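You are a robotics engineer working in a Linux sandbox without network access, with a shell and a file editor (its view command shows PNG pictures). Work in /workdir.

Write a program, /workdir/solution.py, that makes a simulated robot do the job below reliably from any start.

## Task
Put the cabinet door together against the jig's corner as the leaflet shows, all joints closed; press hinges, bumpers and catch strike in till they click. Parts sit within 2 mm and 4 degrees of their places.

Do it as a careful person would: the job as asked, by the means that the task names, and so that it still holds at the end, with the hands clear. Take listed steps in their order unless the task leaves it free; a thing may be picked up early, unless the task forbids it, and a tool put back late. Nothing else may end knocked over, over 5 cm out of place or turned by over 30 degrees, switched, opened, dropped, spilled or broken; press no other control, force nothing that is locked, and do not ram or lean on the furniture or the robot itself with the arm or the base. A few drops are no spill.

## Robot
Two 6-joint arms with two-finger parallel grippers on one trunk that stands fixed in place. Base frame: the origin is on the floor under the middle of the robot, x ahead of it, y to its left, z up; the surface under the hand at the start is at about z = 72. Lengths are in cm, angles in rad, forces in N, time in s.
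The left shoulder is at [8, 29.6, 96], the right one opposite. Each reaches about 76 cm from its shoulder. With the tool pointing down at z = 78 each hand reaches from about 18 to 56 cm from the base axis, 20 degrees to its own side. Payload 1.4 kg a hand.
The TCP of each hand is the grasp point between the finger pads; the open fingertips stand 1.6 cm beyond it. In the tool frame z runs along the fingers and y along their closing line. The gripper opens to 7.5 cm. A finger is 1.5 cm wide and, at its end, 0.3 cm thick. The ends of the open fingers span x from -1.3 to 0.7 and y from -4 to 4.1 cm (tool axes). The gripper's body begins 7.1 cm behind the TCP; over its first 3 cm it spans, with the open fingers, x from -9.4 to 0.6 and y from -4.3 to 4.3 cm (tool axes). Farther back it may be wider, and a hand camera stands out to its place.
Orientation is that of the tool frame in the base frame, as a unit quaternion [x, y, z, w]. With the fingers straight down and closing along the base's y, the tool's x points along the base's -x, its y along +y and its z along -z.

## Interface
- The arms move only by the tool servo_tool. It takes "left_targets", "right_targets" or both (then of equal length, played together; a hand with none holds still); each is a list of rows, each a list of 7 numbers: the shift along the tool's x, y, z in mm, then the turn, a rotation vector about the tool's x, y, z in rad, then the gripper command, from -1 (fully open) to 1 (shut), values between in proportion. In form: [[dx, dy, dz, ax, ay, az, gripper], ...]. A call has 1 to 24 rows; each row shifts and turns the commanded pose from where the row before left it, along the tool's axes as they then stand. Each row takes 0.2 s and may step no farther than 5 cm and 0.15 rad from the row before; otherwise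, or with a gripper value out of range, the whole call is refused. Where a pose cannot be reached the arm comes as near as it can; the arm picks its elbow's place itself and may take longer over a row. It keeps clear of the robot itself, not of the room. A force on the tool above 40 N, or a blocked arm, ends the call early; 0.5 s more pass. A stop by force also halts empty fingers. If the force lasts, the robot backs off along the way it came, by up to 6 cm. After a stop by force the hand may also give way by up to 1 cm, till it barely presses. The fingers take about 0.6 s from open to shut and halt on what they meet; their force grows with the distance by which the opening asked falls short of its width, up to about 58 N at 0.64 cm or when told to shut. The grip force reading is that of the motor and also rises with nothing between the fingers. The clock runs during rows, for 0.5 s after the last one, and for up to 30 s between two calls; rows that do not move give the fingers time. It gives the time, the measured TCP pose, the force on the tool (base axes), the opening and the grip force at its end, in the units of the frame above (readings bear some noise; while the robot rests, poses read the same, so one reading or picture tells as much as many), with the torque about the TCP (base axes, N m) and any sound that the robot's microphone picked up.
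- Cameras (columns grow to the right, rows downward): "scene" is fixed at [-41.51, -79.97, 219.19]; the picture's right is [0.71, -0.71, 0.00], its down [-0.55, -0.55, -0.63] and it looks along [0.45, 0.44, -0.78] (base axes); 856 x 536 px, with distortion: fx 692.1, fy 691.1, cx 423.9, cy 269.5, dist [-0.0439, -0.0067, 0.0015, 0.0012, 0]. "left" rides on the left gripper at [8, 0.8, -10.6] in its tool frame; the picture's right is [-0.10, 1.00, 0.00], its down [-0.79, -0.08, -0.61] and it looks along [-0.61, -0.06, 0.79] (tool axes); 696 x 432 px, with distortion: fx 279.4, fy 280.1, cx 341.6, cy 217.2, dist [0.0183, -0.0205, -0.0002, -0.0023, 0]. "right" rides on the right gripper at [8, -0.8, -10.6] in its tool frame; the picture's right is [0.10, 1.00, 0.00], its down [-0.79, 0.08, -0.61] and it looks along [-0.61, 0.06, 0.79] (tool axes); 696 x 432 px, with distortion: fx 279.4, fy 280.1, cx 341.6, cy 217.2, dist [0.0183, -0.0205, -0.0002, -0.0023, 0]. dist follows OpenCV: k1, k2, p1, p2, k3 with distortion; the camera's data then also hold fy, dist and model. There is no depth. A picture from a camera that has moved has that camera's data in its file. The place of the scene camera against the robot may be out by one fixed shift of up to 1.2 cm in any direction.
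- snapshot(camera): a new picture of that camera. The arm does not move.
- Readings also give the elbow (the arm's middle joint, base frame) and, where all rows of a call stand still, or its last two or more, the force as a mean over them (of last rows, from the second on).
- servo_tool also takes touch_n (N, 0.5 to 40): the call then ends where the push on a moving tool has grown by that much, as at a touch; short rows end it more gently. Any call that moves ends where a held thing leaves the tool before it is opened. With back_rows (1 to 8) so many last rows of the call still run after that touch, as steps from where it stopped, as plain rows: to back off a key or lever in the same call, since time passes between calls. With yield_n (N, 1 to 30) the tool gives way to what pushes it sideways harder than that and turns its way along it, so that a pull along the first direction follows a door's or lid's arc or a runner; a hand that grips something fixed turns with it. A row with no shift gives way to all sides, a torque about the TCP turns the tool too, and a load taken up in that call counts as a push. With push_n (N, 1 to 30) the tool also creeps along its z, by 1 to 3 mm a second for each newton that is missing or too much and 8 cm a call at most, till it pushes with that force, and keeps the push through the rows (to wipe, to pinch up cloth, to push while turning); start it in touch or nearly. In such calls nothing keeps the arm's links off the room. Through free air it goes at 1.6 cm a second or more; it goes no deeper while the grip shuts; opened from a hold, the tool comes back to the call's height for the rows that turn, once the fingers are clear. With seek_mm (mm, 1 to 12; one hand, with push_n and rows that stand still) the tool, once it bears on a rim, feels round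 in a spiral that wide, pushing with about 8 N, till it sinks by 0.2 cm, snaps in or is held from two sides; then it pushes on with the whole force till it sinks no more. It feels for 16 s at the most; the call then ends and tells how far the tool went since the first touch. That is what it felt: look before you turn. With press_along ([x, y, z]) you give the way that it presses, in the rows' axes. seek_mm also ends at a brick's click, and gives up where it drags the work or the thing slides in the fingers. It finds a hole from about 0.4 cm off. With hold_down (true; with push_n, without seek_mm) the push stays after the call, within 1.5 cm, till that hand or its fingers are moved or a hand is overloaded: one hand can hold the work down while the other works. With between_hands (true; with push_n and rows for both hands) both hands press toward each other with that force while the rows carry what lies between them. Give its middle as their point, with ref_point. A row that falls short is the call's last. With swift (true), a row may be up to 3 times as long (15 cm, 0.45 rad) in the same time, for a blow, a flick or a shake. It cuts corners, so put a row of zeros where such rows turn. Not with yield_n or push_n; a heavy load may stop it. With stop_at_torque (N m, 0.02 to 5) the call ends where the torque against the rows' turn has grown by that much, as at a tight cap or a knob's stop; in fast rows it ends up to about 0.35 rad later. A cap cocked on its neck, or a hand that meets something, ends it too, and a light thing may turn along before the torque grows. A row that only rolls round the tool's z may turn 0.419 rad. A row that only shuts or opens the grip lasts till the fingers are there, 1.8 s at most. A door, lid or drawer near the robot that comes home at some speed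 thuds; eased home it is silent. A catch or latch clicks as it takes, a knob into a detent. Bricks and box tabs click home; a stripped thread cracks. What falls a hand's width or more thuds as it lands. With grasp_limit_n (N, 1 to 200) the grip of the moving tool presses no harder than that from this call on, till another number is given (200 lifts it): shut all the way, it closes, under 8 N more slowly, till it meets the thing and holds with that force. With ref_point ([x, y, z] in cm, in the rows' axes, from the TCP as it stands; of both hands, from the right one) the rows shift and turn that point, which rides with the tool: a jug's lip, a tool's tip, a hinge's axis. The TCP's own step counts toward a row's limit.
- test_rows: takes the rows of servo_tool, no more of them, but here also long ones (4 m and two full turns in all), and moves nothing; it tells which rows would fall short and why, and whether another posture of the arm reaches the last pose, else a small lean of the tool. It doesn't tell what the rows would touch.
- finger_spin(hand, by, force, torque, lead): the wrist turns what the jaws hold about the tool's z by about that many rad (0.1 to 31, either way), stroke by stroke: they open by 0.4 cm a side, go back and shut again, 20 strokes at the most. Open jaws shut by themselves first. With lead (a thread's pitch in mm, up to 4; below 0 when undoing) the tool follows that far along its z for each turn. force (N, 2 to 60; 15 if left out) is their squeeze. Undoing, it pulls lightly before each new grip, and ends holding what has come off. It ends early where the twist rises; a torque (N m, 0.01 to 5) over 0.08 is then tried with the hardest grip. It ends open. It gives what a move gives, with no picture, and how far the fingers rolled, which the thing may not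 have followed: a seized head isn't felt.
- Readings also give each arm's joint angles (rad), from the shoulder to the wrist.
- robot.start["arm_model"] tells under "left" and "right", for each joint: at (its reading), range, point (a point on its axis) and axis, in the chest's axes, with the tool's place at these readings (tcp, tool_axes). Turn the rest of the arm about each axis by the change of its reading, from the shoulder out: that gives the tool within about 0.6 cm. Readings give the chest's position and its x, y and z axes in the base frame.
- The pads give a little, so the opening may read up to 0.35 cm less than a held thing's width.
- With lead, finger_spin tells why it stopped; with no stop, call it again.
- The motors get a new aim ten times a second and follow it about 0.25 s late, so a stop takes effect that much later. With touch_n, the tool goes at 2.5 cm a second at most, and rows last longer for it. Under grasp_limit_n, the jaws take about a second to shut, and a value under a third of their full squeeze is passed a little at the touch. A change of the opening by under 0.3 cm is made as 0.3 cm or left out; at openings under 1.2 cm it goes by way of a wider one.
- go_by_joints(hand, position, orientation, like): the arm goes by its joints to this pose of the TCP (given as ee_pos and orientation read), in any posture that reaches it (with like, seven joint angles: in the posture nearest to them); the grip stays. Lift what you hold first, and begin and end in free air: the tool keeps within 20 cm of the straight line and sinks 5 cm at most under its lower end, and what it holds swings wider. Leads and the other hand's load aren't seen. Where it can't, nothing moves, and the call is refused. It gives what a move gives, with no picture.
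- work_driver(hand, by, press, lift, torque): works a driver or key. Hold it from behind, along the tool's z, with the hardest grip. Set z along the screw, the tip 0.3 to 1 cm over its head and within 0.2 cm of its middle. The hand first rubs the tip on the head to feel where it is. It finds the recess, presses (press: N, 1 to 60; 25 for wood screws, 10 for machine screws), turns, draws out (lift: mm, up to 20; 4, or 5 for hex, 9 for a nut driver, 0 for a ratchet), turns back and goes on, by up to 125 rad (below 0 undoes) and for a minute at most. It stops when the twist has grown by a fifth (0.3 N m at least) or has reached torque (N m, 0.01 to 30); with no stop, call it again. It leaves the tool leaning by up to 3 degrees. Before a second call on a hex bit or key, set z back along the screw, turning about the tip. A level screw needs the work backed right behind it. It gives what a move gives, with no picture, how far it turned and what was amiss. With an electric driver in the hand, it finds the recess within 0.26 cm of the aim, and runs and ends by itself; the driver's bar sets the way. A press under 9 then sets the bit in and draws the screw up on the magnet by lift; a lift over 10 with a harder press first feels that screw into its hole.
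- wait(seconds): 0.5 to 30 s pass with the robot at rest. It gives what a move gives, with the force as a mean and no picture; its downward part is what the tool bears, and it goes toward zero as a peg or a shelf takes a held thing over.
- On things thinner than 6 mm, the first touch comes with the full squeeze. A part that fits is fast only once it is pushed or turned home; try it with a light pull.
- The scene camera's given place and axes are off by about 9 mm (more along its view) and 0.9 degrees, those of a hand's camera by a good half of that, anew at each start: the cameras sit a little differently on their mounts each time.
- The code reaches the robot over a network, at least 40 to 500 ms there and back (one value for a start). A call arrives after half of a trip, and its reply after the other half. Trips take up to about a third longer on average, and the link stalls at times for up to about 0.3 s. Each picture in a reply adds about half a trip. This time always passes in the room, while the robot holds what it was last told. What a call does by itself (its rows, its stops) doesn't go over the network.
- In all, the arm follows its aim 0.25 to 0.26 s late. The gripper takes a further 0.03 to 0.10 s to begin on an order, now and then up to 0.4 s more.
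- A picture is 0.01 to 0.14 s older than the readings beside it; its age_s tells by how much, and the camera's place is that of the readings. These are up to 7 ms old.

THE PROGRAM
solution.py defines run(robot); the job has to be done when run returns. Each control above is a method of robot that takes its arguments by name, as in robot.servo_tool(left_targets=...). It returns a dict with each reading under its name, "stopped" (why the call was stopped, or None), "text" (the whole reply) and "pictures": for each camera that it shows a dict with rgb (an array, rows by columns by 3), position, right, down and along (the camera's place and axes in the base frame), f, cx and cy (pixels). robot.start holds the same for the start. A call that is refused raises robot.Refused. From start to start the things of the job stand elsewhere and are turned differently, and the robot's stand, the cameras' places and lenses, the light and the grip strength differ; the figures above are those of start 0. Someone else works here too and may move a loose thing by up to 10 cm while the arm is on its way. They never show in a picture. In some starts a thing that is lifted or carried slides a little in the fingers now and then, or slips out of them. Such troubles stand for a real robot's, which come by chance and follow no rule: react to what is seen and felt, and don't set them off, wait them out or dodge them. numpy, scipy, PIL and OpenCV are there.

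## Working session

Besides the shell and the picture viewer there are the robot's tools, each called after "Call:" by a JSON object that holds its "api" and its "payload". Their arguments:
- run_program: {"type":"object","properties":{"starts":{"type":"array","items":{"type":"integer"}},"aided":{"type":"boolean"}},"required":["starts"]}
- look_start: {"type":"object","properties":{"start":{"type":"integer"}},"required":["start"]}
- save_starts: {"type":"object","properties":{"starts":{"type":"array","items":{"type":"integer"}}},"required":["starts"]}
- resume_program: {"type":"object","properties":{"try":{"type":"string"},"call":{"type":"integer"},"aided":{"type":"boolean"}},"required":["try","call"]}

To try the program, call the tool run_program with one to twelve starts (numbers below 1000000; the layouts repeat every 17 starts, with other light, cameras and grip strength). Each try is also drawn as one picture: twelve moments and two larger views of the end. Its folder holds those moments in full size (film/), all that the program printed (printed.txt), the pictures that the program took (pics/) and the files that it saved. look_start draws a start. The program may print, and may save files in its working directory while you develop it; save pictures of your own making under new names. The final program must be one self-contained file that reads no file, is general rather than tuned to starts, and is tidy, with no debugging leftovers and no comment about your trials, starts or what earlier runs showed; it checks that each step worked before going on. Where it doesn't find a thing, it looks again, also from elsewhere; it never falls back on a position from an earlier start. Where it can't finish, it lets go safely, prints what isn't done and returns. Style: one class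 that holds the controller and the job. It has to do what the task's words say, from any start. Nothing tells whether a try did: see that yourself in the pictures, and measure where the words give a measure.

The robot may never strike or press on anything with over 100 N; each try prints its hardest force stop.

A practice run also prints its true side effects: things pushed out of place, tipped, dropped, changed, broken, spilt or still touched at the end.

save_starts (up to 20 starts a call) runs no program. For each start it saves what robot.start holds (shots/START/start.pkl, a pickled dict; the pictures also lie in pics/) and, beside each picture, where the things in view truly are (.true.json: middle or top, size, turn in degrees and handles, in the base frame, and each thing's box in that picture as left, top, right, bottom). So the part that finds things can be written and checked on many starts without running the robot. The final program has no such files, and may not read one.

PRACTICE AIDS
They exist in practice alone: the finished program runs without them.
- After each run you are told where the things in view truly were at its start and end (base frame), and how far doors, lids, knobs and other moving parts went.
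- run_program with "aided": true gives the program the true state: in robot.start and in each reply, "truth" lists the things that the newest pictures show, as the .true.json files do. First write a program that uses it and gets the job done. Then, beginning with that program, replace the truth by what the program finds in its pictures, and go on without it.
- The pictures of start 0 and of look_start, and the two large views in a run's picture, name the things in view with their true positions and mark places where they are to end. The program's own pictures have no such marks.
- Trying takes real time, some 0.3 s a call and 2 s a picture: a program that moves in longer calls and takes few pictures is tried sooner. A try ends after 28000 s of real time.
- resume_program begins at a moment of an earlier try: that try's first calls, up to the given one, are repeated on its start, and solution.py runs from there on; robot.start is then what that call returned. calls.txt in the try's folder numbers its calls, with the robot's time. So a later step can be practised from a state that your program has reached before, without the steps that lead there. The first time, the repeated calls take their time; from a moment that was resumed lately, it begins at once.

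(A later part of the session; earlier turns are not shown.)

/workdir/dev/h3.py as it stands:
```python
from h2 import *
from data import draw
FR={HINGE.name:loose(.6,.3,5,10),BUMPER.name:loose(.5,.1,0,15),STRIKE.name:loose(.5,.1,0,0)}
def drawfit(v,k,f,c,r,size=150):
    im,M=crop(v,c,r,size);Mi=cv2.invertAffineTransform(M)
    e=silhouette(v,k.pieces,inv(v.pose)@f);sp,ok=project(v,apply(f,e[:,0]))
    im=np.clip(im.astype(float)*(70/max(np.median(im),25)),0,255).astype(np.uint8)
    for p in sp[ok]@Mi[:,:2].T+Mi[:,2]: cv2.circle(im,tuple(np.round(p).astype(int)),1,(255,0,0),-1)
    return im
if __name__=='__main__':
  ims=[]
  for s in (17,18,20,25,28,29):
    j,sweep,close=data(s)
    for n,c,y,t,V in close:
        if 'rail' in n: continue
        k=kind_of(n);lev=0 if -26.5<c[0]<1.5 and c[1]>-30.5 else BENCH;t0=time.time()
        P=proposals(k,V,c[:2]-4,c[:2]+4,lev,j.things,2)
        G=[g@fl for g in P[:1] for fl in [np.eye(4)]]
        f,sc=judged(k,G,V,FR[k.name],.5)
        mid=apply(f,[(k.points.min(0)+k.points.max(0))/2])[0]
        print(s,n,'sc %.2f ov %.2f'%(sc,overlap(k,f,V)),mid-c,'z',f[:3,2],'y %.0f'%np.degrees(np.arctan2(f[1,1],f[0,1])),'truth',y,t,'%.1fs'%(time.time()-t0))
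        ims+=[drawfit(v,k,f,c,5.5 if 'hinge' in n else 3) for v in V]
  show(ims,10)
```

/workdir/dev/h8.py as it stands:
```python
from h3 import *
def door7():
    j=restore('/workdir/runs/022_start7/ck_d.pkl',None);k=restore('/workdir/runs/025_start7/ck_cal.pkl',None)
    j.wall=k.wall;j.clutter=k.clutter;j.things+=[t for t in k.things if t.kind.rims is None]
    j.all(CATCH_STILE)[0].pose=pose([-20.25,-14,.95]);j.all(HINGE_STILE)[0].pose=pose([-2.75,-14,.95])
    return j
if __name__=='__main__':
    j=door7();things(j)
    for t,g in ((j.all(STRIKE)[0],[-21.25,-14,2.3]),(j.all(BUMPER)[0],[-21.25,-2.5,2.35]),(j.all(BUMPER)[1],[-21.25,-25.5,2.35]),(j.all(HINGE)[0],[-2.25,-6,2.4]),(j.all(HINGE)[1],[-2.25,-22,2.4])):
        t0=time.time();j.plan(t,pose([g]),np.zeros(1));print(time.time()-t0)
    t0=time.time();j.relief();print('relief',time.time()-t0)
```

```bash
cd /workdir; sed -n 260,500p dev/src/60_handle.py; cat dev/src/99_run.py; cat dev/devrun.py; cat dev/build.sh; cat dev/ed.py; cat solution.py
```

```text
        self.move((arm, self.hover(arm, arm.tool, height)), pace=1)

    def pick(self, thing, step):
        """Takes a thing as planned; false if it lies too far from where the plan had it."""
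        arm, before, kind = step.arm, thing.pose, thing.kind
        self.set_fingers(step.opening, arm)
        self.travel(arm, self.hover(arm, thing.pose @ step.take, 5))
        if not self.confirm(thing, [self.snapshot(arm)]):
            raise RuntimeError(f"the {kind.name} isn't where it was")
        if length(twist_between(before, thing.pose) * np.repeat([1, 2.5], 3)) > 0.7:
            return False
        tool, heights = thing.pose @ step.take, apply(thing.pose, kind.points)[:, 2]
        tips = tool[2, 3] + lowest(tool)
        height = min(heights.max() - tips, 1.5) + 0.4
        if kind is BUMPER and tips < heights.min() + 0.6:
            self.descend(arm, tool, height)
            thing.pose = pose(self.touch(arm, pose((heights.min() - tips) * Z) @ tool) * Z) @ thing.pose
            self.note(" ground", thing.pose[2, 3] - before[2, 3])
            self.confirm(thing, [self.snapshot(arm)])
            tool, height = thing.pose @ step.take, 0.6
        self.descend(arm, tool, height)
        self.settle(arm, tool, 0.15)
        off = inv(tool) @ arm.tool
        self.set_fingers(0, arm)
        self.note(" closed", arm.opening, twist_between(tool, arm.tool))
        if abs(arm.opening + 0.1 - step.width) > (1 if step.askew else 0.35):
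            self.set_fingers(step.opening, arm)
            raise RuntimeError(f"the fingers missed the {kind.name}")
        arm.held, arm.grasp = thing, step.grasp @ pose(off[:3, 3] * (X + Z), rotvec(off) * Y)
        self.lift(arm, 4)
        self.check_grasp(arm)
        return True

    def check_grasp(self, arm):
        """Measures how the thing lies in the fingers. How far a small one is from the camera cannot be seen."""
        thing, zero = arm.held, np.zeros(3)
        size = length(thing.kind.points).max()
        pivot = 0.08 if size > 2 else 0.05 * (1 - (arm.grasp[2, :3] @ RAY) ** 2)
        freedom = np.array([[*0.3 * np.cross(Y, RAY), *zero], [*min(0.3, size / 50) * RAY, *zero], [*0.03 * Y, *zero],
                            [*zero, *0.005 * X], [*zero, *pivot * Y], [*zero, *0.005 * Z]]) @ np.kron(np.eye(2), arm.tool[:3, :3].T)
        found = self.confirm(thing, [self.snapshot(arm)], freedom @ carried(apply(arm.tool, [Z])[0], thing.pose[:3, 3]).T)
        arm.grasp = inv(thing.pose) @ arm.tool
        self.note(" in hand", found, arm.opening, arm.grasp[:3, 3])
        if arm.opening < 0.5:
            raise RuntimeError(f"the {thing.kind.name} has slipped out")

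    def release(self, arm):
        """Lets go of the held thing where it is, and lifts the hand clear."""
        self.relax(arm)
        thing, arm.held = arm.held, None
        self.set_fingers(arm.opening + 0.7, arm)
        self.lift(arm, np.clip(apply(thing.pose, thing.kind.points)[:, 2].max() - arm.tool[2, 3] + 3, 4, 6))

    def put(self, step):
        arm, thing = step.arm, step.arm.held
        self.travel(arm, self.hover(arm, step.release @ arm.grasp, 3))
        self.check_grasp(arm)
        higher = self.touch(arm, step.release @ arm.grasp)
        self.note(" put", higher, twist_between(step.release, thing.pose))
        self.release(arm)
        thing.pose = nudged(step.release, twist_between(step.release, thing.pose) * [1, 1, 0, 0, 0, 1])

    def fetch(self, thing, goals, penalties):
        """Takes a thing in a grasp that gets it to one of the goals, putting it down on the way as needed."""
        for _ in range(7):
            step = self.plan(thing, goals, penalties) or self.plan(thing, goals, penalties, np.arange(-60, 61, 10), 3)
            if step is None:
                break
            if self.pick(thing, step):
                if step.last:
                    return step
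                self.put(step)
                if step.askew:
                    self.find_again(thing)
        raise RuntimeError(f"no hand gets the {thing.kind.name} to its place")

    # ------------------------------------------------------------ hardware

    def insert(self, step, stile, seat):
        """Feels the held part into its hole, a point in the stile's frame, by drawing it across toward the jig's corner."""
        arm, thing = step.arm, step.arm.held
        self.travel(arm, self.hover(arm, step.release @ arm.grasp, 3))
        self.check_grasp(arm)
        tip, upright = thing.kind.points[:, 2].min() * Z, pose(turn=rotvec(inv(stile.pose) @ step.release))
        closing = unit((step.release @ arm.grasp)[:3, 1] * (X + Y))
        way, side, _ = turned(Z, np.clip((np.degrees(np.arctan2(closing[0], -closing[1])) + 45) % 180 - 45, 15, 75))[:3, :3].T
        frame, aim = stile.pose, np.zeros(3)

        def tool_at(shift, turn=(0, 0, 0)):
            return pose(shift + aim) @ frame @ pose(seat, turn) @ upright @ pose(-tip) @ arm.grasp

        def offset():
            return apply(thing.pose, [tip])[0] - apply(frame, [seat])[0]

        self.touch(arm, tool_at(-0.9 * way))
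        for attempt, aside in enumerate((0, 0, 0.12, -0.12, 0, 0.22, -0.22, 0.06, -0.06, 0.33, -0.33)):
            view = self.snapshot(arm)
            seen = self.refit(stile, [view], loose(0.4, 0.4, 0.5, 1))
            frame = frame if seen is None else seen
            if attempt == 0:
                thing.pose = pose(-offset()[2] * Z) @ thing.pose
                self.confirm(thing, [view], np.array([[*0.3 * np.cross(closing, Z), 0, 0, 0]]), 0.4)
                arm.grasp = inv(thing.pose) @ arm.tool
            level, start = offset()[2], aside * side - 0.35 * way
            self.note(" at", offset() @ np.array([way, side, Z]).T, "way", way, "turn", np.degrees(rotvec(thing.pose @ inv(frame @ upright))))
            self.relax(arm)
            self.move((arm, pose(0.6 * Z) @ arm.tool, tool_at(start + 0.5 * (side + way) + 1.2 * Z), tool_at(start + 0.5 * Z),
                       tool_at(start - 0.15 * Z)), pace=0.4)
            self.note(" touched", aside, offset() @ np.array([way, side, Z]).T)
            self.move((arm, tool_at(start - 0.3 * Z)), force=0.7 * way - 2 * Z)
            for drag in (1.3, 2, 3):
                self.move((arm, tool_at(start + drag * 0.45 * way - 0.45 * Z)), pace=0.1, force=drag * way - 2 * Z)
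                self.note(" swept", offset() @ np.array([way, side, Z]).T)
                if offset()[2] < level - 0.12 or offset() @ way > 0.25:
                    break
            for wiggle in np.radians([0 * Z, 5 * Z, -5 * Z, 3 * side, -3 * side, 3 * way, -3 * way]):
                if level + 0.42 * tip[2] < offset()[2] < level - 0.12:
                    self.move((arm, tool_at(offset() - aim - 0.5 * Z, wiggle)), pace=0.4, force=0.7 * way - 2.5 * Z)
                    self.note(" wiggled", offset() @ np.array([way, side, Z]).T)
            if offset()[2] < level + 0.42 * tip[2]:
                shift_to(stile, pose(np.minimum(offset(), 0) * (X + Y)) @ stile.pose)
                return
            aim -= 0.5 * (offset() @ side - aside) * side
        raise RuntimeError(f"the {thing.kind.name} doesn't go into its hole")

    def bear_down(self, arm, tool):
        """Presses straight down at a pose, harder and harder till there is a click; true if there was one."""
        before = self.clicks
        for force in (6, 12, 17, 22, 26, 30, 34):
            free = self.move((arm, tool), force=-force * Z)
            self.note(" press", force, twist_between(tool, arm.tool)[:3], self.reply[f"{arm.hand}_ft_force"])
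            if self.clicks > before or not free:
                break
        return self.clicks > before

    def fingertips_on(self, thing, *spots):
        """The hand that can best bear down on each of these spots of a thing, and its pose with the fingertips at the origin."""
        tips = apply(ATTITUDES, finger_points(0, FINGER[:1], np.linspace(0, 1, 5)).reshape(-1, 3))
        weights = np.exp(-4 * (tips[..., 2:] - tips[..., 2:].min(1, keepdims=True)))
        pads = (tips * weights).sum(1) / weights.sum(1) * (X + Y) + np.outer(lowest(ATTITUDES), Z)
        bases, relief = pose(-pads) @ ATTITUDES, self.relief(thing)
        tools = pose(spots)[:, None] @ bases
        levers = length(apply(bases, [WRIST + LINKS[4]])[:, 0, :2])
        costs = [(awkwardness(arm, relief, tools, 0) + 9 * (room(arm, relief - 9, pose([-1, 0, -5]) @ tools, 0) < 0.3)).max(0)
                 + levers + 10 * ATTITUDES[:, 2, 1] ** 2 + 3 * arm.parked + np.abs(joints_for(arm, tools[0]) - arm.joints).max(1)
                 for arm in self.arms]
        side, best = np.unravel_index(np.argmin(costs), np.shape(costs))
        self.note(" fingertips", side, ATTITUDES[best][:3, 2], np.min(costs))
        if np.isinf(np.min(costs)):
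            raise RuntimeError(f"no hand can bear down on the {thing.kind.name}")
        return self.arms[side], bases[best]

    def press(self, thing, stile):
        """Presses a piece of hardware home with the shut fingertips; true if it clicked."""
        top = [[0.6 * (thing.kind is HINGE), 0, thing.kind.points[:, 2].max() - 0.2]]
        arm, base = self.fingertips_on(thing, *apply(thing.pose, top))
        self.travel(arm, self.hover(arm, pose(apply(thing.pose, top)[0]) @ base, 3))
        self.set_fingers(3, arm)
        views = [self.snapshot(arm)]
        self.confirm(stile, views, loose(0.6, 0.4, 0, 2), 0.8)
        if not self.confirm(thing, views, loose(0.1, 0, 0, 0)):
            raise RuntimeError(f"the {thing.kind.name} isn't in its hole")
        self.set_fingers(0, arm)
        tool = pose(apply(thing.pose, top)[0]) @ base
        self.descend(arm, tool, 1)
        clicked = self.bear_down(arm, tool)
        self.relax(arm)
        self.lift(arm, 4)
        return clicked

    def drag(self, thing, shift, force=3):
        """Draws a board over the bench with the fingertips pressed on its middle."""
        top = apply(thing.pose, [thing.kind.half[2] * Z + 0.8 * X * (thing.kind is CATCH_STILE)])[0]
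        arm, base = self.fingertips_on(thing, top, top + shift)
        self.set_fingers(0, arm)
        self.travel(arm, self.hover(arm, pose(top) @ base, 3))
        self.touch(arm, pose(top) @ base)
        start = arm.tool
        self.move((arm, pose(-0.2 * Z) @ start), force=-force * Z)
        self.note(" down", twist_between(start, arm.tool))
        self.move((arm, pose(shift - 0.2 * Z) @ start), pace=0.5, force=unit(shift) - force * Z)
        self.note(" dragged", twist_between(start, arm.tool))
        self.move((arm, pose(-0.2 * Z) @ arm.tool), force=-force * Z)
        self.relax(arm)
        shift_to(thing, pose((arm.tool - start)[:3, 3] * (X + Y)) @ thing.pose)
        self.lift(arm, 4)

    def mount(self, thing, stile, seat):
        """Puts a piece of hardware into its hole and presses it home."""
        goal, before = stile.pose @ pose(seat), self.clicks
        step = self.fetch(thing, pose([[0, 0, 0 if thing.kind is HINGE else 0.4]]) @ goal, np.zeros(1))
        self.insert(step, stile, seat)
        if thing.kind is HINGE and self.clicks == before:
            self.bear_down(step.arm, pose(-0.2 * Z) @ step.arm.tool)
        self.release(step.arm)
        thing.pose = stile.pose @ pose(seat)
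        stile.riders.append(thing)
        if self.clicks == before:
            self.press(thing, stile)

    # ------------------------------------------------------------ pushing

    def push(self, thing, goal, way, force):
        """Pushes a board along x or y with the shut fingertips, till it stands at its goal against this force."""
        kind, relief, around = thing.kind, self.relief(thing), self.relief()
        along = way @ goal[:3, :3]
        piece = min(kind.pieces, key=lambda piece: (piece @ along).min())
        face = along * (piece @ along).min() - 0.6 * (X + Y - way) @ goal[:3, :3]
        start, end = (apply(frame, [face])[0] for frame in (thing.pose, goal))
        tips = apply(ATTITUDES, gripper_points(0)[0][:176])
        tips[..., 2] += 0.3 - tips[..., 2].min(1, keepdims=True)
        ahead = np.where(tips[..., 2] < apply(thing.pose, piece)[:, 2].max() + 0.1, tips @ way, -9)
        lead, touching = ahead.max(1), ahead > ahead.max(1, keepdims=True) - 0.05
        side = np.cross(Z, way)
        aside = (tips @ side * touching).sum(1) / touching.sum(1)
        width = np.where(touching, tips @ side - aside[:, None], 0).max(1)
        tools = pose(start * [1, 1, 0] - np.outer(lead, way) - np.outer(aside, side) + np.outer(0.3 - lowest(ATTITUDES), Z)) @ ATTITUDES
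        travel = (end - start) @ way
        starts, ends = pose(-0.7 * way) @ tools, pose(travel * way) @ tools
        costs = np.array([awkwardness(arm, around, starts, 0) + awkwardness(arm, relief, pose(-0.8 * way) @ ends, 0, 1) + 2 * arm.parked
                          + np.abs(joints_for(arm, starts) - arm.joints).max(1) / 2 for arm in self.arms])
        costs += 4 * (1 + ATTITUDES[:, 2, 2]) + 2 * (lead - ahead[:, :].max(1, where=tips[..., 2] < 0.7, initial=-9)) * 10 - width
        hand, best = np.unravel_index(costs.argmin(), costs.shape)
        if np.isinf(costs[hand, best]):
            raise RuntimeError(f"no hand can push the {kind.name}")
        arm = self.arms[hand]
        self.set_fingers(0, arm)
        self.travel(arm, self.hover(arm, starts[best], 3))
        self.descend(arm, starts[best], 0.6)
        self.note(" push", kind.name, way, arm.hand, "cost", costs.min().round(1), "tool", ATTITUDES[best][:3, 2], ATTITUDES[best][:3, 0], "travel %.2f" % travel, twist_between(starts[best], arm.tool)[:3])
        self.move((arm, ends[best]), pace=0.5, force=way)
        self.note(" slid", twist_between(ends[best], arm.tool), self.reply[f"{arm.hand}_ft_force"], self.reply["stopped"])
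        self.move((arm, ends[best]), force=force * way)
        self.note(" pushed", twist_between(ends[best], arm.tool), self.reply[f"{arm.hand}_ft_force"], self.reply["stopped"])
        reached = min((arm.tool - tools[best])[:3, 3] @ way, travel)
        shift_to(thing, pose(reached * way) @ thing.pose)
        back = pose(-0.5 * way) @ arm.tool
        self.move((arm, back), pace=1)
        self.move((arm, self.hover(arm, back, 4)), pace=1.5)
        return arm


def run(robot):
    DoorJob(robot).run()
import os; os.environ['OPENBLAS_NUM_THREADS']='1'
import pickle,time,sys,io,json,zlib
import numpy as np,cv2
cv2.setNumThreads(1)
import door
from door import *
np.set_printoptions(precision=2,suppress=True,linewidth=220)
KINDS={v.name:v for v in vars(door).values() if isinstance(v,SimpleNamespace) and hasattr(v,'pieces')}
class Rec:
    def __init__(s,robot,n=0):
        s._r=robot; s.start=robot.start; s.Refused=robot.Refused; s.n=n; s.log=[]
    def __getattr__(s,name):
        f=getattr(s._r,name)
        def g(**kw):
            r=f(**kw); s.n+=1; s.log.append((s.n,name,kw,{k:v for k,v in r.items() if k!='pictures'})); return r
        return g
class P(pickle.Pickler):
    def persistent_id(s,o):
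        if isinstance(o,SimpleNamespace) and hasattr(o,'pieces') and KINDS.get(getattr(o,'name',0)) is o: return o.name
        if isinstance(o,Rec): return 'robot'
class U(pickle.Unpickler):
    def persistent_load(s,i): return None if i=='robot' else KINDS[i]
def dump(o,f):
    with open(f,'wb') as h: P(h).dump(o)
def undump(f): return U(open(f,'rb')).load()
def save(job,name):
    d=dict(job.__dict__); d['reply']={k:v for k,v in d['reply'].items() if k!='pictures'}
    dump((job.robot.n,d),f'ck_{name}.pkl'); print('CHECKPOINT',name,'call',job.robot.n,'t',job.reply.get('time'))
def restore(path,robot,cls=DoorJob):
    n,d=undump(path); job=cls.__new__(cls); job.__dict__.update(d); job.robot=Rec(robot,n) if robot is not None else None
    for a in job.arms:
        for k,v in dict(force=np.zeros(3),point=FINGERTIP).items(): a.__dict__.setdefault(k,v)
    job.__dict__.setdefault('clicks',0)
    for t in job.things: t.__dict__.setdefault('riders',[])
    if robot is not None: job.read(robot.start)
    return job
def layout(robot):
    """which of the 17 layouts, by the folder's name"""
    i=int(os.getcwd().split('start')[-1])%17
    return i,pickle.load(open('/workdir/dev/lay.pkl','rb'))[i]
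def things(j):
    for t in j.things[2:]: print('  ',t.kind.name,apply(t.pose,[t.kind.middle])[0],'z',t.pose[:3,2],'yaw %.0f'%np.degrees(np.arctan2(t.pose[1,1],t.pose[0,1])))
def door7(robot):
    j=restore('/workdir/runs/022_start7/ck_d.pkl',robot);k=restore('/workdir/runs/025_start7/ck_cal.pkl',None)
    j.wall=k.wall;j.clutter=k.clutter;j.things+=[t for t in k.things if t.kind.rims is None]
    j.all(CATCH_STILE)[0].pose=pose([-20.25,-14,.95]);j.all(HINGE_STILE)[0].pose=pose([-2.75,-14,.95])
    return j
def ck(j,name): j.read(j.robot.wait(seconds=.5)); save(j,name)
def keep(j):
    """keeps all views"""
    V=[];snap=j.snapshot
    def s(arm):
        v=snap(arm);V.append((v,[(t.kind,t.pose.copy()) for t in j.things]));dump(V[-1],f'view{len(V):03d}.pkl');return v
    type(j).snapshot=lambda self,arm:s(arm)
cat /workdir/dev/src/*.py > /workdir/dev/door.py
import re
D='/workdir/dev/src/'
def sub(f,a,b,n=1):
    s=open(D+f).read(); assert a in s,(f,a); open(D+f,'w').write(s.replace(a,b) if n==0 else s.replace(a,b,n))
def fn(f,name,new):
    """replace a function or method by name"""
    s=open(D+f).read()
    m=re.search(r'^( *)(@staticmethod\n *)?def '+name+r'\(.*?(?=^\1(?:def |@|# ---|class |[A-Z_]+[ ,].*=)|^[^ \n]|\Z)',s,re.S|re.M); assert m,(f,name)
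    tail=m[0][len(m[0].rstrip('\n')):]
    open(D+f,'w').write(s[:m.start()]+(new.strip('\n')+tail if new.strip() else '')+s[m.end():])
def add(f,new):
    s=open(D+f).read(); open(D+f,'w').write(s.rstrip('\n')+'\n'+new.rstrip('\n')+'\n')
import sys; sys.path.insert(0,'/workdir/dev')
from devrun import *
def run(robot):
    j=restore('/workdir/runs/025_start7/ck_cal.pkl',robot); keep(j)
    try:
        things(j)
        r=max(j.all(RAIL),key=lambda t:t.pose[0,3])
        for t,s,f in ((r,np.array([-4.,0,0]),3),(j.all(CATCH_STILE)[0],np.array([0,1.5,0]),5)):
            j.drag(t,s,f)
            j.confirm(t,j.look(t.pose[:3,3],28),None,1.5)
    except Exception:
        import traceback; traceback.print_exc(file=sys.stdout); ck(j,'x')
```

View /workdir/start0/pics/000_scene.png

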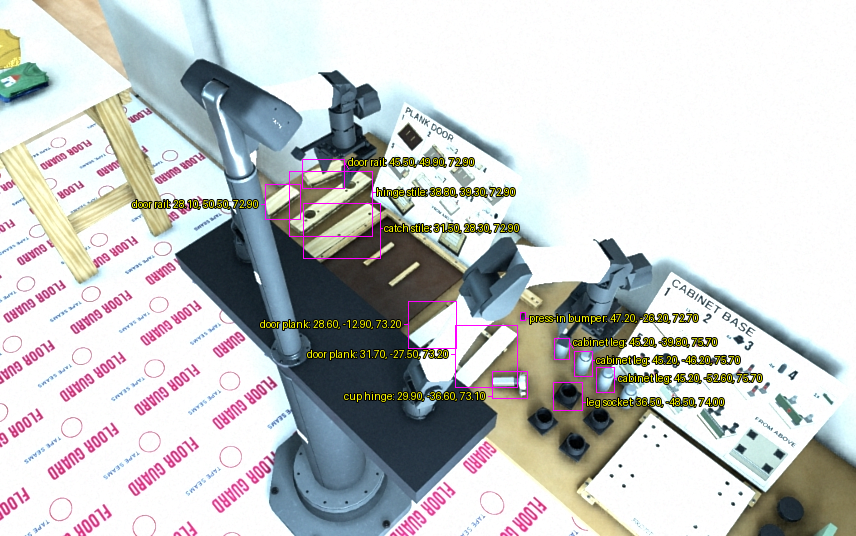

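```bash
cd /workdir; cat dev/p2.py dev/p3.py dev/p4.py dev/v1.py; ls runs; nproc; free -g; ls runs/034_start7 runs/022_start7
```

```text
from h8 import *
import copy
CORN=[(46.4,23.8),(56.4,18.8),(56.4,18.8),(61.4,18.8),(51.4,13.8),(46.4,28.8),(46.4,13.8),(51.4,13.8),(51.4,28.8),(51.4,28.8),(56.4,33.8),(46.4,33.8),(51.4,23.8),(51.4,23.8),(51.4,23.8),(51.4,33.8),(51.4,23.8)]
LAY=pickle.load(open('/workdir/dev/lay.pkl','rb'))
def hw_pose(n,c,y,t):
    if n=='hinge': k=HINGE; f=turned(Z,y+90)@k.rests[int(t>45)]
    elif n=='bumper': k=BUMPER; f=turned(Z,y)@k.rests[0]
    else: k=STRIKE; f=k.rests[0]
    m=apply(f,[k.middle])[0]; lev=0 if -26.5<c[0]<1.5 and -30.5<c[1]<1.5 else BENCH
    return k,pose([c[0]-m[0],c[1]-m[1],lev])@f
def synth(i,door=True):
    j=door7(); j.things=[t for t in j.things if t.kind.rims is not None and t.kind is not BLOCK and (door or t.kind in (JIG,LEAFLET))]
    for a in j.arms: a.state[24:30]=[-CORN[i][0],-CORN[i][1],-72.6,0,0,0]
    for n,c,y,t in LAY[i]:
        if n in('hinge','bumper','catch strike'): j.things.append(thing_at(*hw_pose(n,c,y,t)))
        elif not door:
            k={'plank':PLANK,'rail':RAIL,'hinge stile':HINGE_STILE,'catch stile':CATCH_STILE}[n]
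            j.things.append(thing_at(k,pose([c[0],c[1],c[2]+.05])@turned(Z,y+(0 if k is RAIL else 90))))
    return j
if __name__=='__main__':
    j=door7();things(j);print();things(synth(7))
from p2 import *
G={STRIKE.name:[[-21.25,-14,2.3]],BUMPER.name:[[-21.25,-2.5,2.35],[-21.25,-25.5,2.35]],HINGE.name:[[-2.25,-6,1.9],[-2.25,-22,1.9]]}
DoorJob.note=lambda s,*w:print('  ',*w[2:])
for i in map(int,sys.argv[1:]):
    j=synth(i);print('layout',i,CORN[i]); j.clutter[(j.clutter<4)]=BENCH
    for t in j.things:
        if t.kind.rims is None and -27<t.pose[0,3]<2 and t.pose[1,3]>-31: j.things=j.others(t)
    for k in (HINGE,STRIKE,BUMPER):
        for t,g in zip(j.all(k),G[k.name]):
            t0=time.time();print(k.name,t.pose[:3,3].round(1),t.pose[:3,2].round(1))
            for _ in range(4):
                s=j.plan(t,pose([g]),np.zeros(1)) or j.plan(t,pose([g]),np.zeros(1),np.arange(-60,61,10),3)
                if s is None: print('   FAIL');break
                t.pose=s.release
                if s.last: break
            if time.time()-t0>12: print("   %.1fs"%(time.time()-t0))
from p2 import *
DoorJob.note=lambda s,*w:print('  ',*w[1:])
R=[(HINGE_STILE,[[-7.5,-14.6,1.57]],0,[-2.75,-14,.95]),(RAIL,[[-12.7,-3.5,.95]],0,[-11.5,-2.5,.95]),(PLANK,[[-9,-15.3,.92]],0,[-7.1,-14,.92]),(PLANK,[[-13,-15.3,.92]],0,[-11.5,-14,.92]),
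(PLANK,[[-16.2,-16.9,.92]],0,[-15.9,-14,.92]),(RAIL,[[-12.7,-27.2,.95]],180,[-11.5,-25.5,.95]),(CATCH_STILE,[[-21.8,-14.5,.95]],0,[-20.25,-14,.95])]
for i in map(int,sys.argv[1:]):
    j=synth(i,False);print('layout',i,CORN[i]); j.clutter[(j.clutter<4)]=BENCH
    for t in j.things:
        if t.kind.rims is None and -27<t.pose[0,3]<2 and t.pose[1,3]>-31: j.things=j.others(t)
    used=[]
    for k,rel,yaw,g in R:
        t=[t for t in j.all(k) if not any(t is u for u in used)][0];used.append(t);t0=time.time()
        print(k.name,t.pose[:3,3].round(1),'%.0f'%np.degrees(np.arctan2(t.pose[1,0],t.pose[0,0])))
        for _ in range(3):
            s=j.plan(t,pose(rel)@turned(Z,yaw),np.zeros(len(rel)))
            if s is None: print('   FAIL');break
            t.pose=s.release
            if s.last: break
        t.pose=pose(g)@turned(Z,yaw)
from h3 import *
import glob
def views(run): return [undump(f) for f in sorted(glob.glob(f'/workdir/runs/{run}/view*.pkl'))]
def bright(im): return np.clip(255*(im/255.*(90/max(np.median(im),20)))**.8,0,255).astype(np.uint8)
def over(v,ts,kinds=None):
    im=bright(v.rgb).copy()
    for k,f in ts:
        if kinds and k.name not in kinds: continue
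        e=silhouette(v,k.pieces,inv(v.pose)@f) if k.rims is None else k.rims
        sp,ok=project(v,apply(f,e[:,0]))
        for p in sp[ok]: im[int(round(p[1])),int(round(p[0]))]=(255,0,0)
    return im
if __name__=='__main__':
    V=views(sys.argv[1]);idx=[int(a) for a in sys.argv[2:]] or range(len(V))
    show([over(*V[i])[100:380,200:520] for i in idx],4,1.25,labels=list(idx))
002_start1
003_start14
005_start14
005_start16
005_start26
006_start1
006_start16
007_start0
007_start1
007_start10
007_start11
007_start2
007_start3
007_start4
007_start5
007_start6
007_start7
007_start8
007_start9
008_start16
009_start13
009_start7
010_start7
011_start7
012_start7
013_start7
014_start7
015_start7
016_start7
017_start7
018_start7
019_start7
020_start7
021_start7
022_start7
023_start17
023_start18
023_start20
023_start25
023_start28
023_start29
024_start20
025_start17
025_start20
025_start25
025_start7
026_start7
027_start7
028_start7
029_start7
030_start7
031_start7
032_start7
033_start7
034_start7
2
               total        used        free      shared  buff/cache   available
Mem:               3           0           3           0           0           3
Swap:              0           0           0
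runs/022_start7:
calls.txt
ck_d.pkl
film
film.png
pics
printed.txt
solution.py

runs/034_start7:
calls.txt
film
film.png
pics
printed.txt
solution.py
view001.pkl
view002.pkl
```

```bash
cd /workdir; for r in 018 019 022; do echo == $r; cat runs/${r}_start7/solution.py; cut -c1-230 runs/${r}_start7/printed.txt | tail -60; done
```

```text
== 018
import sys; sys.path.insert(0,'/workdir/dev')
from devrun import *
def run(robot):
    j=restore('/workdir/runs/017_start7/ck_a.pkl',robot)
    def seat(t,goal,ways):
        for way in ways:
            a=j.push(t,goal,way,5); j.confirm(t,[j.snapshot(a)])
    P=sorted([t for t in j.things if t.kind is PLANK],key=lambda t:-t.pose[1,3])
    for t,x0,y0,x,w in zip(P,(-9,-13,-16.05),(-15.3,-15.3,-16.9),(-6.95,-11.35,-15.75),((Y,X),(Y,X),(X,Y,X))):
        j.carry(t,pose(grid([x0],[y0],[.92])),np.array([0]))
        seat(t,pose([x,-13.95,.92]),w)
    j.read(j.robot.wait(seconds=.5));save(j,'b')
    R=max([t for t in j.things if t.kind is RAIL],key=lambda t:t.pose[1,3])
    j.carry(R,pose(grid([-12.7],[-27.2],[.95]))@turned(Z,180),np.array([0]))
    seat(R,pose([-11.5,-25.4,.95])@turned(Z,180),(Y,X))
    j.read(j.robot.wait(seconds=.5));save(j,'c')
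    t=[t for t in j.things if t.kind is CATCH_STILE][0]
    j.carry(t,pose(grid([-21.8],[-14.5],[.95])),np.array([0]))
    seat(t,pose([-20.25,-14,.95]),(Y,X))
    j.read(j.robot.wait(seconds=.5));save(j,'d')
[444]  slid [ 0.19  0.16  0.2  -0.   -0.   -0.  ] [0.2, 0.9, -1.8] None
[445]  pushed [ 0.39  0.08  0.22  0.   -0.01 -0.01] [-4.9, 0.7, 0.8] None
[448] confirm plank 0.45 [-0.2  -0.09  0.    0.    0.   -0.02] [-15.95 -16.99   0.92]
[455]  push plank [0. 1. 0.] right cost 2.5 tool [ 0.18  0.18 -0.97] [-0.71  0.71 -0.  ] travel 2.95 [0.02 0.06 0.1 ]
[458]  slid [ 0.17  0.25  0.21  0.01  0.   -0.  ] [0.4, -1.4, -0.1] None
[459]  pushed [ 0.21  0.4   0.13  0.01 -0.01  0.01] [0.3, -4.4, 0.2] None
[462] confirm plank 0.86 [-0.22  0.06  0.    0.    0.    0.  ] [-15.97 -13.89   0.92]
[468]  push plank [1. 0. 0.] right cost 3.0 tool [ 0.35  0.35 -0.87] [-0.71  0.71 -0.  ] travel 0.22 [-0.06  0.05 -0.04]
[470]  slid [ 0.19  0.22  0.16 -0.   -0.   -0.  ] [-2.5, -0.6, 1.0] None
[471]  pushed [ 0.42  0.14  0.21  0.   -0.01 -0.  ] [-5.2, 0.0, 1.0] None
[474] confirm plank 0.63 [-0.28  0.08  0.    0.    0.   -0.03] [-16.03 -13.81   0.92]
CHECKPOINT b call 315 t 475.7
[476] plan rail left cost 3.7 2.3 stop 0 of 1 [-12.7  -27.2    0.95] tool z [ 0.26 -0.   -0.97] at [1.38 0.   1.24]
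[487] confirm rail 0.94 [ 0.08 -0.01  0.    0.    0.    0.  ] [ 2.36 27.55  0.35]
[491]  down [-0.   -0.04 -0.01 -0.   -0.   -0.  ]
[491]  settled [-0.   -0.04 -0.01 -0.   -0.   -0.  ]
[492]  closed 4.93 50.8 [ 0.03 -0.09 -0.05  0.   -0.    0.  ]
[494] confirm rail 0.89 [ 0.04 -0.08  0.01 -0.   -0.    0.  ] [ 2.19 27.36  3.91]
[494]  in hand True 4.93 [1.4  0.01 1.19]
[502] confirm rail 0.72 [ 0.12  0.02  0.12  0.01 -0.04  0.01] [-12.77 -27.04   3.82]
[502]  in hand True 4.93 [1.48 0.01 1.12]
[508]  put [-0.07  0.13  0.45  0.   -0.   -0.  ]
[512] confirm rail 0.94 [-0.18  0.17  0.    0.    0.   -0.01] [-12.88 -27.03   0.95]
[526]  push rail [0. 1. 0.] right cost 4.5 tool [-0.07  0.25 -0.97] [-0.97 -0.26 -0.  ] travel 1.63 [ 0.05  0.01 -0.02]
[528]  slid [ 0.31 -0.52  0.13 -0.01 -0.   -0.01] [-0.2, -4.3, 2.0] None
[529]  pushed [ 0.27 -0.41  0.15 -0.01 -0.   -0.01] [3.0, -7.4, 2.4] None
[532] confirm rail 0.65 [ 0.18 -0.16  0.    0.    0.    0.  ] [-12.7  -25.98   0.95]
[541]  push rail [1. 0. 0.] right cost 2.4 tool [ 0.26  0.   -0.97] [-0. -1. -0.] travel 1.21 [-0.07 -0.04 -0.01]
[543]  slid [ 0.26  0.26  0.19  0.   -0.01  0.  ] [-1.5, -0.2, -1.6] None
[544]  pushed [ 0.36  0.27  0.18  0.   -0.01  0.  ] [-7.1, -0.2, 3.6] None
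[548] confirm rail 0.69 [ 0.11 -0.18  0.    0.    0.    0.01] [-11.39 -26.16   0.95]
CHECKPOINT c call 355 t 548.9
[549] plan catch stile right cost 9.5 5.3 stop 0 of 1 [-21.8  -14.5    0.95] tool z [ 0.71  0.01 -0.71] at [-0.   -3.13  1.08]
[556] confirm catch stile 0.84 [0.13 0.14 0.   0.   0.   0.  ] [-14.09   7.35   0.35]
[561]  down [ 0.05  0.16  0.45  0.02 -0.01 -0.  ]
[561]  settled [ 0.05  0.16  0.45  0.02 -0.01 -0.  ]
[563]  closed 5.44 50.8 [ 0.08  0.23  0.43  0.01 -0.01 -0.  ]
[565] confirm catch stile 0.53 [-0.15  0.12  0.08  0.01  0.    0.  ] [-14.5    6.7    3.37]
[565]  in hand False 5.44 [-0.23 -3.04  1.51]
[565] plan catch stile right cost 8.7 4.6 stop 0 of 1 [-21.8  -14.5    0.95] tool z [ 0.7  -0.01 -0.72] at [-0.   -1.03  1.08]
[568] confirm catch stile 0.13 [ 0.08 -0.25  0.    0.   -0.   -0.02] [-12.15   6.84   7.46]
[568] plan catch stile right cost 9.9 5.7 stop 0 of 1 [-21.8  -14.5    0.95] tool z [ 0.79  0.01 -0.62] at [-0.   -3.22  0.98]
[571] confirm catch stile 0.14 [-0.05  0.28  0.   -0.   -0.    0.03] [-12.31   7.09  11.81]
[571] plan catch stile right cost 9.4 5.2 stop 0 of 1 [-21.8  -14.5    0.95] tool z [ 0.78 -0.   -0.62] at [-0.   -3.13  1.08]
[574] confirm catch stile 0.12 [-0.02  0.55  0.   -0.    0.    0.05] [-12.2    7.33  14.99]
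[574] plan catch stile right cost 10.0 5.8 stop 0 of 1 [-21.8  -14.5    0.95] tool z [ 0.86 -0.   -0.52] at [-0.   -3.22  0.98]
[578] confirm catch stile 0.27 [-0.03  0.23  0.   -0.   -0.    0.02] [-12.26   6.75  19.11]
[578] plan catch stile right cost 10.0 5.8 stop 0 of 1 [-21.8  -14.5    0.95] tool z [ 0.91 -0.   -0.41] at [-0.   -3.22  0.98]
[581] confirm catch stile 0.08 [ 0.04  0.2   0.   -0.    0.    0.01] [-12.48   6.52  23.57]
Traceback (most recent call last):
  File "solution.py", line 18, in run
    j.carry(t,pose(grid([-21.8],[-14.5],[.95])),np.array([0]))
    ~~~~~~~^^^^^^^^^^^^^^^^^^^^^^^^^^^^^^^^^^^^^^^^^^^^^^^^^^^
  File "/workdir/dev/door.py", line 1281, in carry
    raise RuntimeError("carry")
RuntimeError: carry
== 019
import sys; sys.path.insert(0,'/workdir/dev')
from devrun import *
def run(robot):
    j=restore('/workdir/runs/018_start7/ck_b.pkl',robot)
    def seat(t,goal,ways):
        for way in ways:
            a=j.push(t,goal,way,5); j.confirm(t,[j.snapshot(a)])
    R=max([t for t in j.things if t.kind is RAIL],key=lambda t:t.pose[1,3])
    V=j.look(R.pose[:3,3],22,2)
    print([(marks_seen(RAIL,R.pose@turned(Z,a),V)) for a in (0,180)])
    R.pose=R.pose@turned(Z,180)
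    j.carry(R,pose(grid([-12.7],[-27.2],[.95]))@turned(Z,180),np.array([0]))
    seat(R,pose([-11.5,-25.4,.95])@turned(Z,180),(Y,X))
    j.read(j.robot.wait(seconds=.5));save(j,'c')
    t=[t for t in j.things if t.kind is CATCH_STILE][0]
    j.carry(t,pose(grid([-21.8],[-14.5],[.95])),np.array([0]))
    seat(t,pose([-20.25,-14,.95]),(Y,X))
    j.read(j.robot.wait(seconds=.5));save(j,'d')
[np.float64(0.25670801085054495), np.float64(0.37499999999999994)]
[490] plan rail left cost 12.9 1.9 stop 10 of 1 [-16.5   17.5    0.35] tool z [ 0.13 -0.   -0.99] at [-0.32  0.    1.21]
[498] confirm rail 0.94 [0.14 0.02 0.   0.   0.   0.  ] [ 2.42 27.58  0.35]
[507]  down [-0.07 -0.03 -0.28  0.    0.   -0.  ]
[512]  settled [ 0.13  0.04  0.2   0.   -0.   -0.  ]
[513]  closed 4.93 51.0 [ 0.06  0.01  0.16  0.   -0.01 -0.  ]
[515] confirm rail 0.87 [ 0.01  0.02  0.07  0.   -0.01 -0.  ] [ 2.16 27.55  3.82]
[515]  in hand True 4.93 [-0.26 -0.01  1.3 ]
[520] confirm rail 0.67 [-0.01 -0.04 -0.03 -0.   -0.   -0.  ] [-16.74  17.43   3.14]
[520]  in hand True 4.93 [-0.29 -0.    1.34]
[523]  put [-0.17 -0.01 -0.11 -0.    0.    0.  ]
[527] confirm rail 0.94 [-0.14  0.03  0.    0.    0.    0.  ] [-16.64  17.53   0.35]
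[527] plan rail left cost 3.8 2.4 stop 0 of 1 [-12.7  -27.2    0.95] tool z [-0.    0.26 -0.97] at [1.38 0.   1.24]
[537] confirm rail 0.94 [-0.04  0.01  0.    0.    0.   -0.  ] [-16.68  17.54   0.35]
[541]  down [-0.01 -0.02 -0.04 -0.   -0.   -0.  ]
[541]  settled [-0.01 -0.02 -0.04 -0.   -0.   -0.  ]
[543]  closed 4.93 51.0 [-0.09 -0.01 -0.13  0.   -0.   -0.  ]
[545] confirm rail 0.85 [-0.1   0.06 -0.07  0.    0.   -0.  ] [-16.74  17.61   4.16]
[545]  in hand True 4.93 [1.45 0.01 1.19]
[550] confirm rail 0.78 [ 0.01  0.02  0.08  0.01 -0.02  0.01] [-12.55 -26.84   3.85]
[550]  in hand True 4.93 [1.43 0.02 1.14]
[556]  put [ 0.07 -0.12  0.35 -0.   -0.01 -0.  ]
[559] confirm rail 0.9 [ 0.19 -0.17  0.    0.    0.   -0.01] [-12.51 -27.37   0.95]
[575]  push rail [0. 1. 0.] right cost 4.5 tool [-0.07  0.25 -0.97] [-0.97 -0.26 -0.  ] travel 1.96 [ 0.02  0.07 -0.08]
[577]  slid [ 0.23  0.14  0.14  0.   -0.   -0.  ] [-4.4, -3.1, 1.7] None
[579]  pushed [ 0.19  0.3   0.2   0.01 -0.   -0.  ] [2.3, -4.6, 1.1] None
[582] confirm rail 0.5 [ 0.09 -0.42  0.    0.    0.   -0.02] [-12.42 -25.83   0.95]
[590]  push rail [1. 0. 0.] right cost 2.4 tool [ 0.26  0.   -0.97] [-0. -1. -0.] travel 1.01 [-0.03 -0.06  0.04]
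[592]  slid [ 0.27  0.09  0.16 -0.   -0.    0.  ] [-2.2, -1.0, 1.0] None
[594]  pushed [ 0.35  0.12  0.18  0.   -0.01 -0.  ] [-5.3, 0.5, 1.4] None
[597] confirm rail 0.53 [ 0.08 -0.1   0.    0.    0.    0.04] [-11.42 -25.5    0.95]
CHECKPOINT c call 388 t 598.3
[598] plan catch stile right cost 9.5 5.3 stop 0 of 1 [-21.8  -14.5    0.95] tool z [ 0.71  0.01 -0.71] at [-0.   -3.13  1.08]
[605] confirm catch stile 0.86 [0.18 0.13 0.   0.   0.   0.  ] [-14.04   7.34   0.35]
[609]  down [ 0.05  0.   -0.33 -0.    0.    0.  ]
[610]  settled [ 0.04 -0.01  0.12  0.    0.   -0.  ]
[612]  closed 5.44 51.5 [ 0.03  0.05  0.29  0.    0.   -0.  ]
[613] confirm catch stile 0.51 [-0.18 -0.01  0.1   0.    0.01  0.01] [-14.47   6.93   3.69]
[613]  in hand False 5.44 [-0.05 -3.1   1.37]
[616] STOPPED None ["right hand out of reach, approached as far as the arm can: row 3 (row 3: the arm would meet the robot's body; short by 0.9 cm and 0.0 rad)"]
Traceback (most recent call last):
  File "solution.py", line 16, in run
    j.carry(t,pose(grid([-21.8],[-14.5],[.95])),np.array([0]))
    ~~~~~~~^^^^^^^^^^^^^^^^^^^^^^^^^^^^^^^^^^^^^^^^^^^^^^^^^^^
  File "/workdir/dev/door.py", line 1279, in carry
    self.put(step)
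    ~~~~~~~~^^^^^^
  File "/workdir/dev/door.py", line 1264, in put
    self.travel(arm, self.hover(arm, step.release @ arm.grasp, 3))
    ~~~~~~~~~~~^^^^^^^^^^^^^^^^^^^^^^^^^^^^^^^^^^^^^^^^^^^^^^^^^^^
  File "/workdir/dev/door.py", line 1138, in travel
    self.go(arm, goal)
    ~~~~~~~^^^^^^^^^^^
  File "/workdir/dev/door.py", line 1144, in go
    raise RuntimeError(f"the {arm.hand} hand was {self.reply['stopped']}")
RuntimeError: the right hand was None
== 022
import sys; sys.path.insert(0,'/workdir/dev')
from devrun import *
def run(robot):
    j=restore('/workdir/runs/019_start7/ck_c.pkl',robot)
    def seat(t,goal,ways):
        for way in ways:
            a=j.push(t,goal,way,5); j.confirm(t,[j.snapshot(a)])
    t=[t for t in j.things if t.kind is CATCH_STILE][0]
    j.carry(t,pose(grid([-21.8],[-14.5],[.95])),np.array([0]))
    seat(t,pose([-20.25,-14,.95]),(Y,X))
    j.read(j.robot.wait(seconds=.5));save(j,'d')
[598] plan catch stile right cost 9.5 5.4 stop 0 of 1 [-21.8  -14.5    0.95] tool z [ 0.71  0.01 -0.71] at [-0.   -3.13  1.08]
[605] confirm catch stile 0.82 [0.09 0.15 0.   0.   0.   0.  ] [-14.13   7.35   0.35]
[612]  down [ 0.01 -0.06 -0.01 -0.    0.    0.  ]
[612]  settled [ 0.01 -0.06 -0.01 -0.    0.    0.  ]
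[614]  closed 5.47 51.3 [-0.03  0.01  0.05 -0.    0.    0.  ]
[616] confirm catch stile 0.47 [-0.15 -0.06  0.09  0.    0.01  0.01] [-14.67   6.65   3.11]
[616]  in hand False 5.47 [-0.01 -3.15  1.13]
[623] confirm catch stile 0.5 [ 0.02 -0.34  0.12 -0.01 -0.   -0.  ] [-22.52 -15.54   3.42]
[623]  in hand False 5.47 [-0.01 -3.15  1.13]
[630]  put [ 0.01  0.1  -0.06  0.01 -0.   -0.  ]
[633] confirm catch stile 0.95 [0.06 0.31 0.   0.   0.   0.01] [-21.74 -14.19   0.95]
[646]  push catch stile [0. 1. 0.] right cost 2.5 tool [-0.07  0.25 -0.97] [-0.97 -0.26 -0.  ] travel 0.20 [-0.   -0.02 -0.1 ]
[647]  slid [ 0.28  0.09  0.15  0.   -0.    0.  ] [2.4, -2.8, -0.2] None
[649]  pushed [ 0.14  0.13  0.12  0.01  0.   -0.01] [0.1, -6.7, 3.8] None
[652] confirm catch stile 0.89 [ 0.17  0.03  0.    0.    0.   -0.  ] [-21.56 -13.97   0.95]
[660]  push catch stile [1. 0. 0.] right cost 3.3 tool [ 0.25 -0.07 -0.97] [-0.26 -0.97 -0.  ] travel 1.31 [-0.12  0.06 -0.1 ]
[662]  slid [ 0.17  0.33  0.32  0.   -0.    0.01] [-0.7, 0.6, 3.0] None
[664]  pushed [ 0.24  0.32  0.33  0.   -0.01  0.01] [-5.3, 0.5, 2.1] None
[667] confirm catch stile 0.58 [ 0.17  0.05  0.    0.    0.   -0.  ] [-20.08 -13.92   0.95]
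CHECKPOINT d call 437 t 668.2
```

```bash
cd /workdir; cat runs/030_start7/solution.py; cut -c1-200 runs/030_start7/printed.txt | head -90; tail -3 runs/025_start7/calls.txt; tail -3 runs/022_start7/calls.txt
```

```text
import sys; sys.path.insert(0,'/workdir/dev')
from devrun import *
def run(robot):
    j=door7(robot); keep(j)
    hs,cs=j.all(HINGE_STILE)[0],j.all(CATCH_STILE)[0]
    try:
        j.mount(j.all(STRIKE)[0],cs,np.array([-1,0,.95])); ck(j,'s')
        j.mount(j.all(BUMPER)[1],cs,np.array([-1,-11.5,.95])); ck(j,'b')
        j.mount(j.all(HINGE)[1],hs,np.array([.5,8,.95])); ck(j,'h')
    except Exception:
        import traceback; traceback.print_exc(file=sys.stdout); ck(j,'x')
[668] plan catch strike r 3.1 = 1.3+0.5+1.3+0.0 GOAL [-21.2 -14.    2.3] 1.0 z [ 0.06 -0.25 -0.97] [-0.26  0.   -0.97] cam 0.3 0.3 w 1.8 1.1
[675]   fit catch strike 1.13 [0.15 0.06 0.   0.   0.   0.  ] [ -0.09 -41.9    0.31]
[681]  closed 1.62 [-0.08 -0.01 -0.05  0.    0.   -0.  ]
[684]   fit catch strike 0.7 [ 0.04 -0.11 -0.05  0.   -0.   -0.  ] [ -0.16 -41.96   4.17]
[684]  in hand True 1.62 [-0.    0.01  1.66]
[691]   fit catch strike 0.53 [-0.02 -0.   -0.01 -0.   -0.   -0.  ] [-21.08 -13.94   5.43]
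[691]  in hand True 1.62 [0.02 0.01 1.67]
[697]   fit catch stile 0.83 [ 0.24 -0.03  0.08 -0.    0.01 -0.  ] [-20.01 -14.03   1.03]
[697]   fit catch strike 0.71 [ 0.01 -0.    0.    0.    0.    0.  ] [-22.1  -14.04   2.79]
[697]  at [-1.1  -0.02  0.  ] turn [ 0.17 -0.26  0.09]
[702]  touched 0 [-0.17  0.08 -0.1 ]
[706]  swept [ 0.03 -0.01 -0.62]
[707]  wiggled [ 0.02  0.03 -0.63]
[712]  pressing right [ 0.25 -0.07 -0.97] 4.0405008685642745
[717]   fit catch strike 0.8 [ 0.26 -0.09  0.    0.    0.    0.  ] [-20.99 -14.09   1.9 ]
[726]  press 6 [-0.03 -0.03  0.23] [-0.6, -0.3, 7.6]
[727] HEARD heard: snap []
[727]  press 12 [ 0.01 -0.07  0.12] [-2.0, -1.5, 14.5]
[728] STOPPED None ["right hand out of reach, approached as far as the arm can: row 1 (row 1: the arm would meet the robot's body; short by 0.6 cm and 0.017 rad)"]
[729]  press 17 [ 0.   -0.1   0.18] [1.5, 3.0, 1.3]
CHECKPOINT s call 479 t 733.3
[733] plan bumper r 28.8 = 6.0+2.2+1.4+19.1 stage [-16.5   5.    0.1] 0.0 z [ 0.5   0.01 -0.87] [ 0.    0.5  -0.87] cam -0.5 -0.5 w 1.4 1.9
[745]   fit bumper 0.62 [ 0.44  0.1   0.   -0.   -0.    0.01] [ 13.94 -45.24  -0.04]
[760]  ground 0.2884115557246232
[762]   fit bumper 0.64 [ 0.03 -0.11  0.    0.   -0.    0.02] [ 13.97 -45.35   0.25]
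[770]  closed 1.26 [-0.06  0.06 -0.02  0.    0.    0.  ]
[774]   fit bumper 0.79 [-0.04 -0.   -0.08 -0.    0.    0.  ] [ 13.88 -45.3    4.23]
[774]  in hand True 1.26 [ 1.29 -0.   -0.3 ]
[786]   fit bumper 0.59 [-0.   -0.08 -0.17 -0.    0.   -0.  ] [-16.35   4.77   2.93]
[786]  in hand True 1.26 [ 1.46  0.   -0.21]
[793]  put -0.07101415571239866 [ 0.07  0.15 -0.07  0.   -0.    0.  ]
[797] plan bumper l 11.1 = 2.1+2.1+6.9+0.0 GOAL [-21.2 -25.5   2.3] 1.0 z [-0.   -0.61 -0.79] [ 0.4  -0.69 -0.61] cam 0.6 -0.8 w 1.4 1.1
[813]   fit bumper 0.65 [-0.09 -0.06  0.   -0.   -0.    0.04] [-16.49   5.     0.1 ]
[827]  ground -0.19349422837852703
[828]   fit bumper 0.84 [ 0.07 -0.    0.    0.   -0.   -0.07] [-16.41   5.    -0.09]
[838]  closed 1.26 [-0.02  0.    0.   -0.    0.    0.  ]
[841]   fit bumper 0.59 [-0.   -0.04 -0.02  0.03 -0.   -0.  ] [-16.57   4.96   3.77]
[841]  in hand True 1.26 [ 1.26 -0.    1.27]
[850]   fit bumper 0.12 [-0.   -0.01  0.01 -0.01 -0.01 -0.  ] [-20.88 -25.53   5.29]
[850]  in hand False 1.26 [ 1.26 -0.    1.27]
[855]   fit catch stile 0.73 [-0.07 -0.07  0.01 -0.   -0.    0.  ] [-20.32 -14.07   0.96]
[855]   fit bumper 0.09 [-0.03  0.05  0.    0.    0.    0.  ] [-20.59 -26.73   2.83]
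[855]  at [-1.43  0.04 -0.  ] turn [-1.03 -0.55 -0.23]
[860]  touched 0 [-0.65  0.12  0.02]
[866]  swept [-0.37  0.05  0.06]
[869]  swept [ 0.43 -0.71 -0.49]
[871]  wiggled [-0.01 -0.89 -0.64]
[875]  pressing left [ 0.13 -0.22 -0.97] 4.9388839613658195
[882]   fit bumper 0.0 [0.21 0.25 0.   0.   0.   0.  ] [-21.04 -25.25   1.9 ]
Traceback (most recent call last):
  File "solution.py", line 8, in run
    j.mount(j.all(BUMPER)[1],cs,np.array([-1,-11.5,.95])); ck(j,'b')
    ~~~~~~~^^^^^^^^^^^^^^^^^^^^^^^^^^^^^^^^^^^^^^^^^^^^^^
  File "/workdir/dev/door.py", line 1670, in mount
    self.press(thing)
    ~~~~~~~~~~^^^^^^^
  File "/workdir/dev/door.py", line 1651, in press
    raise RuntimeError(f"the {thing.kind.name} isn't in its hole")
RuntimeError: the bumper isn't in its hole
CHECKPOINT x call 568 t 883.1
155 217.8 s servo_tool
156 217.9 s snapshot
157 224.0 s wait
435 666.7 s servo_tool
436 666.8 s snapshot
437 668.2 s wait
```

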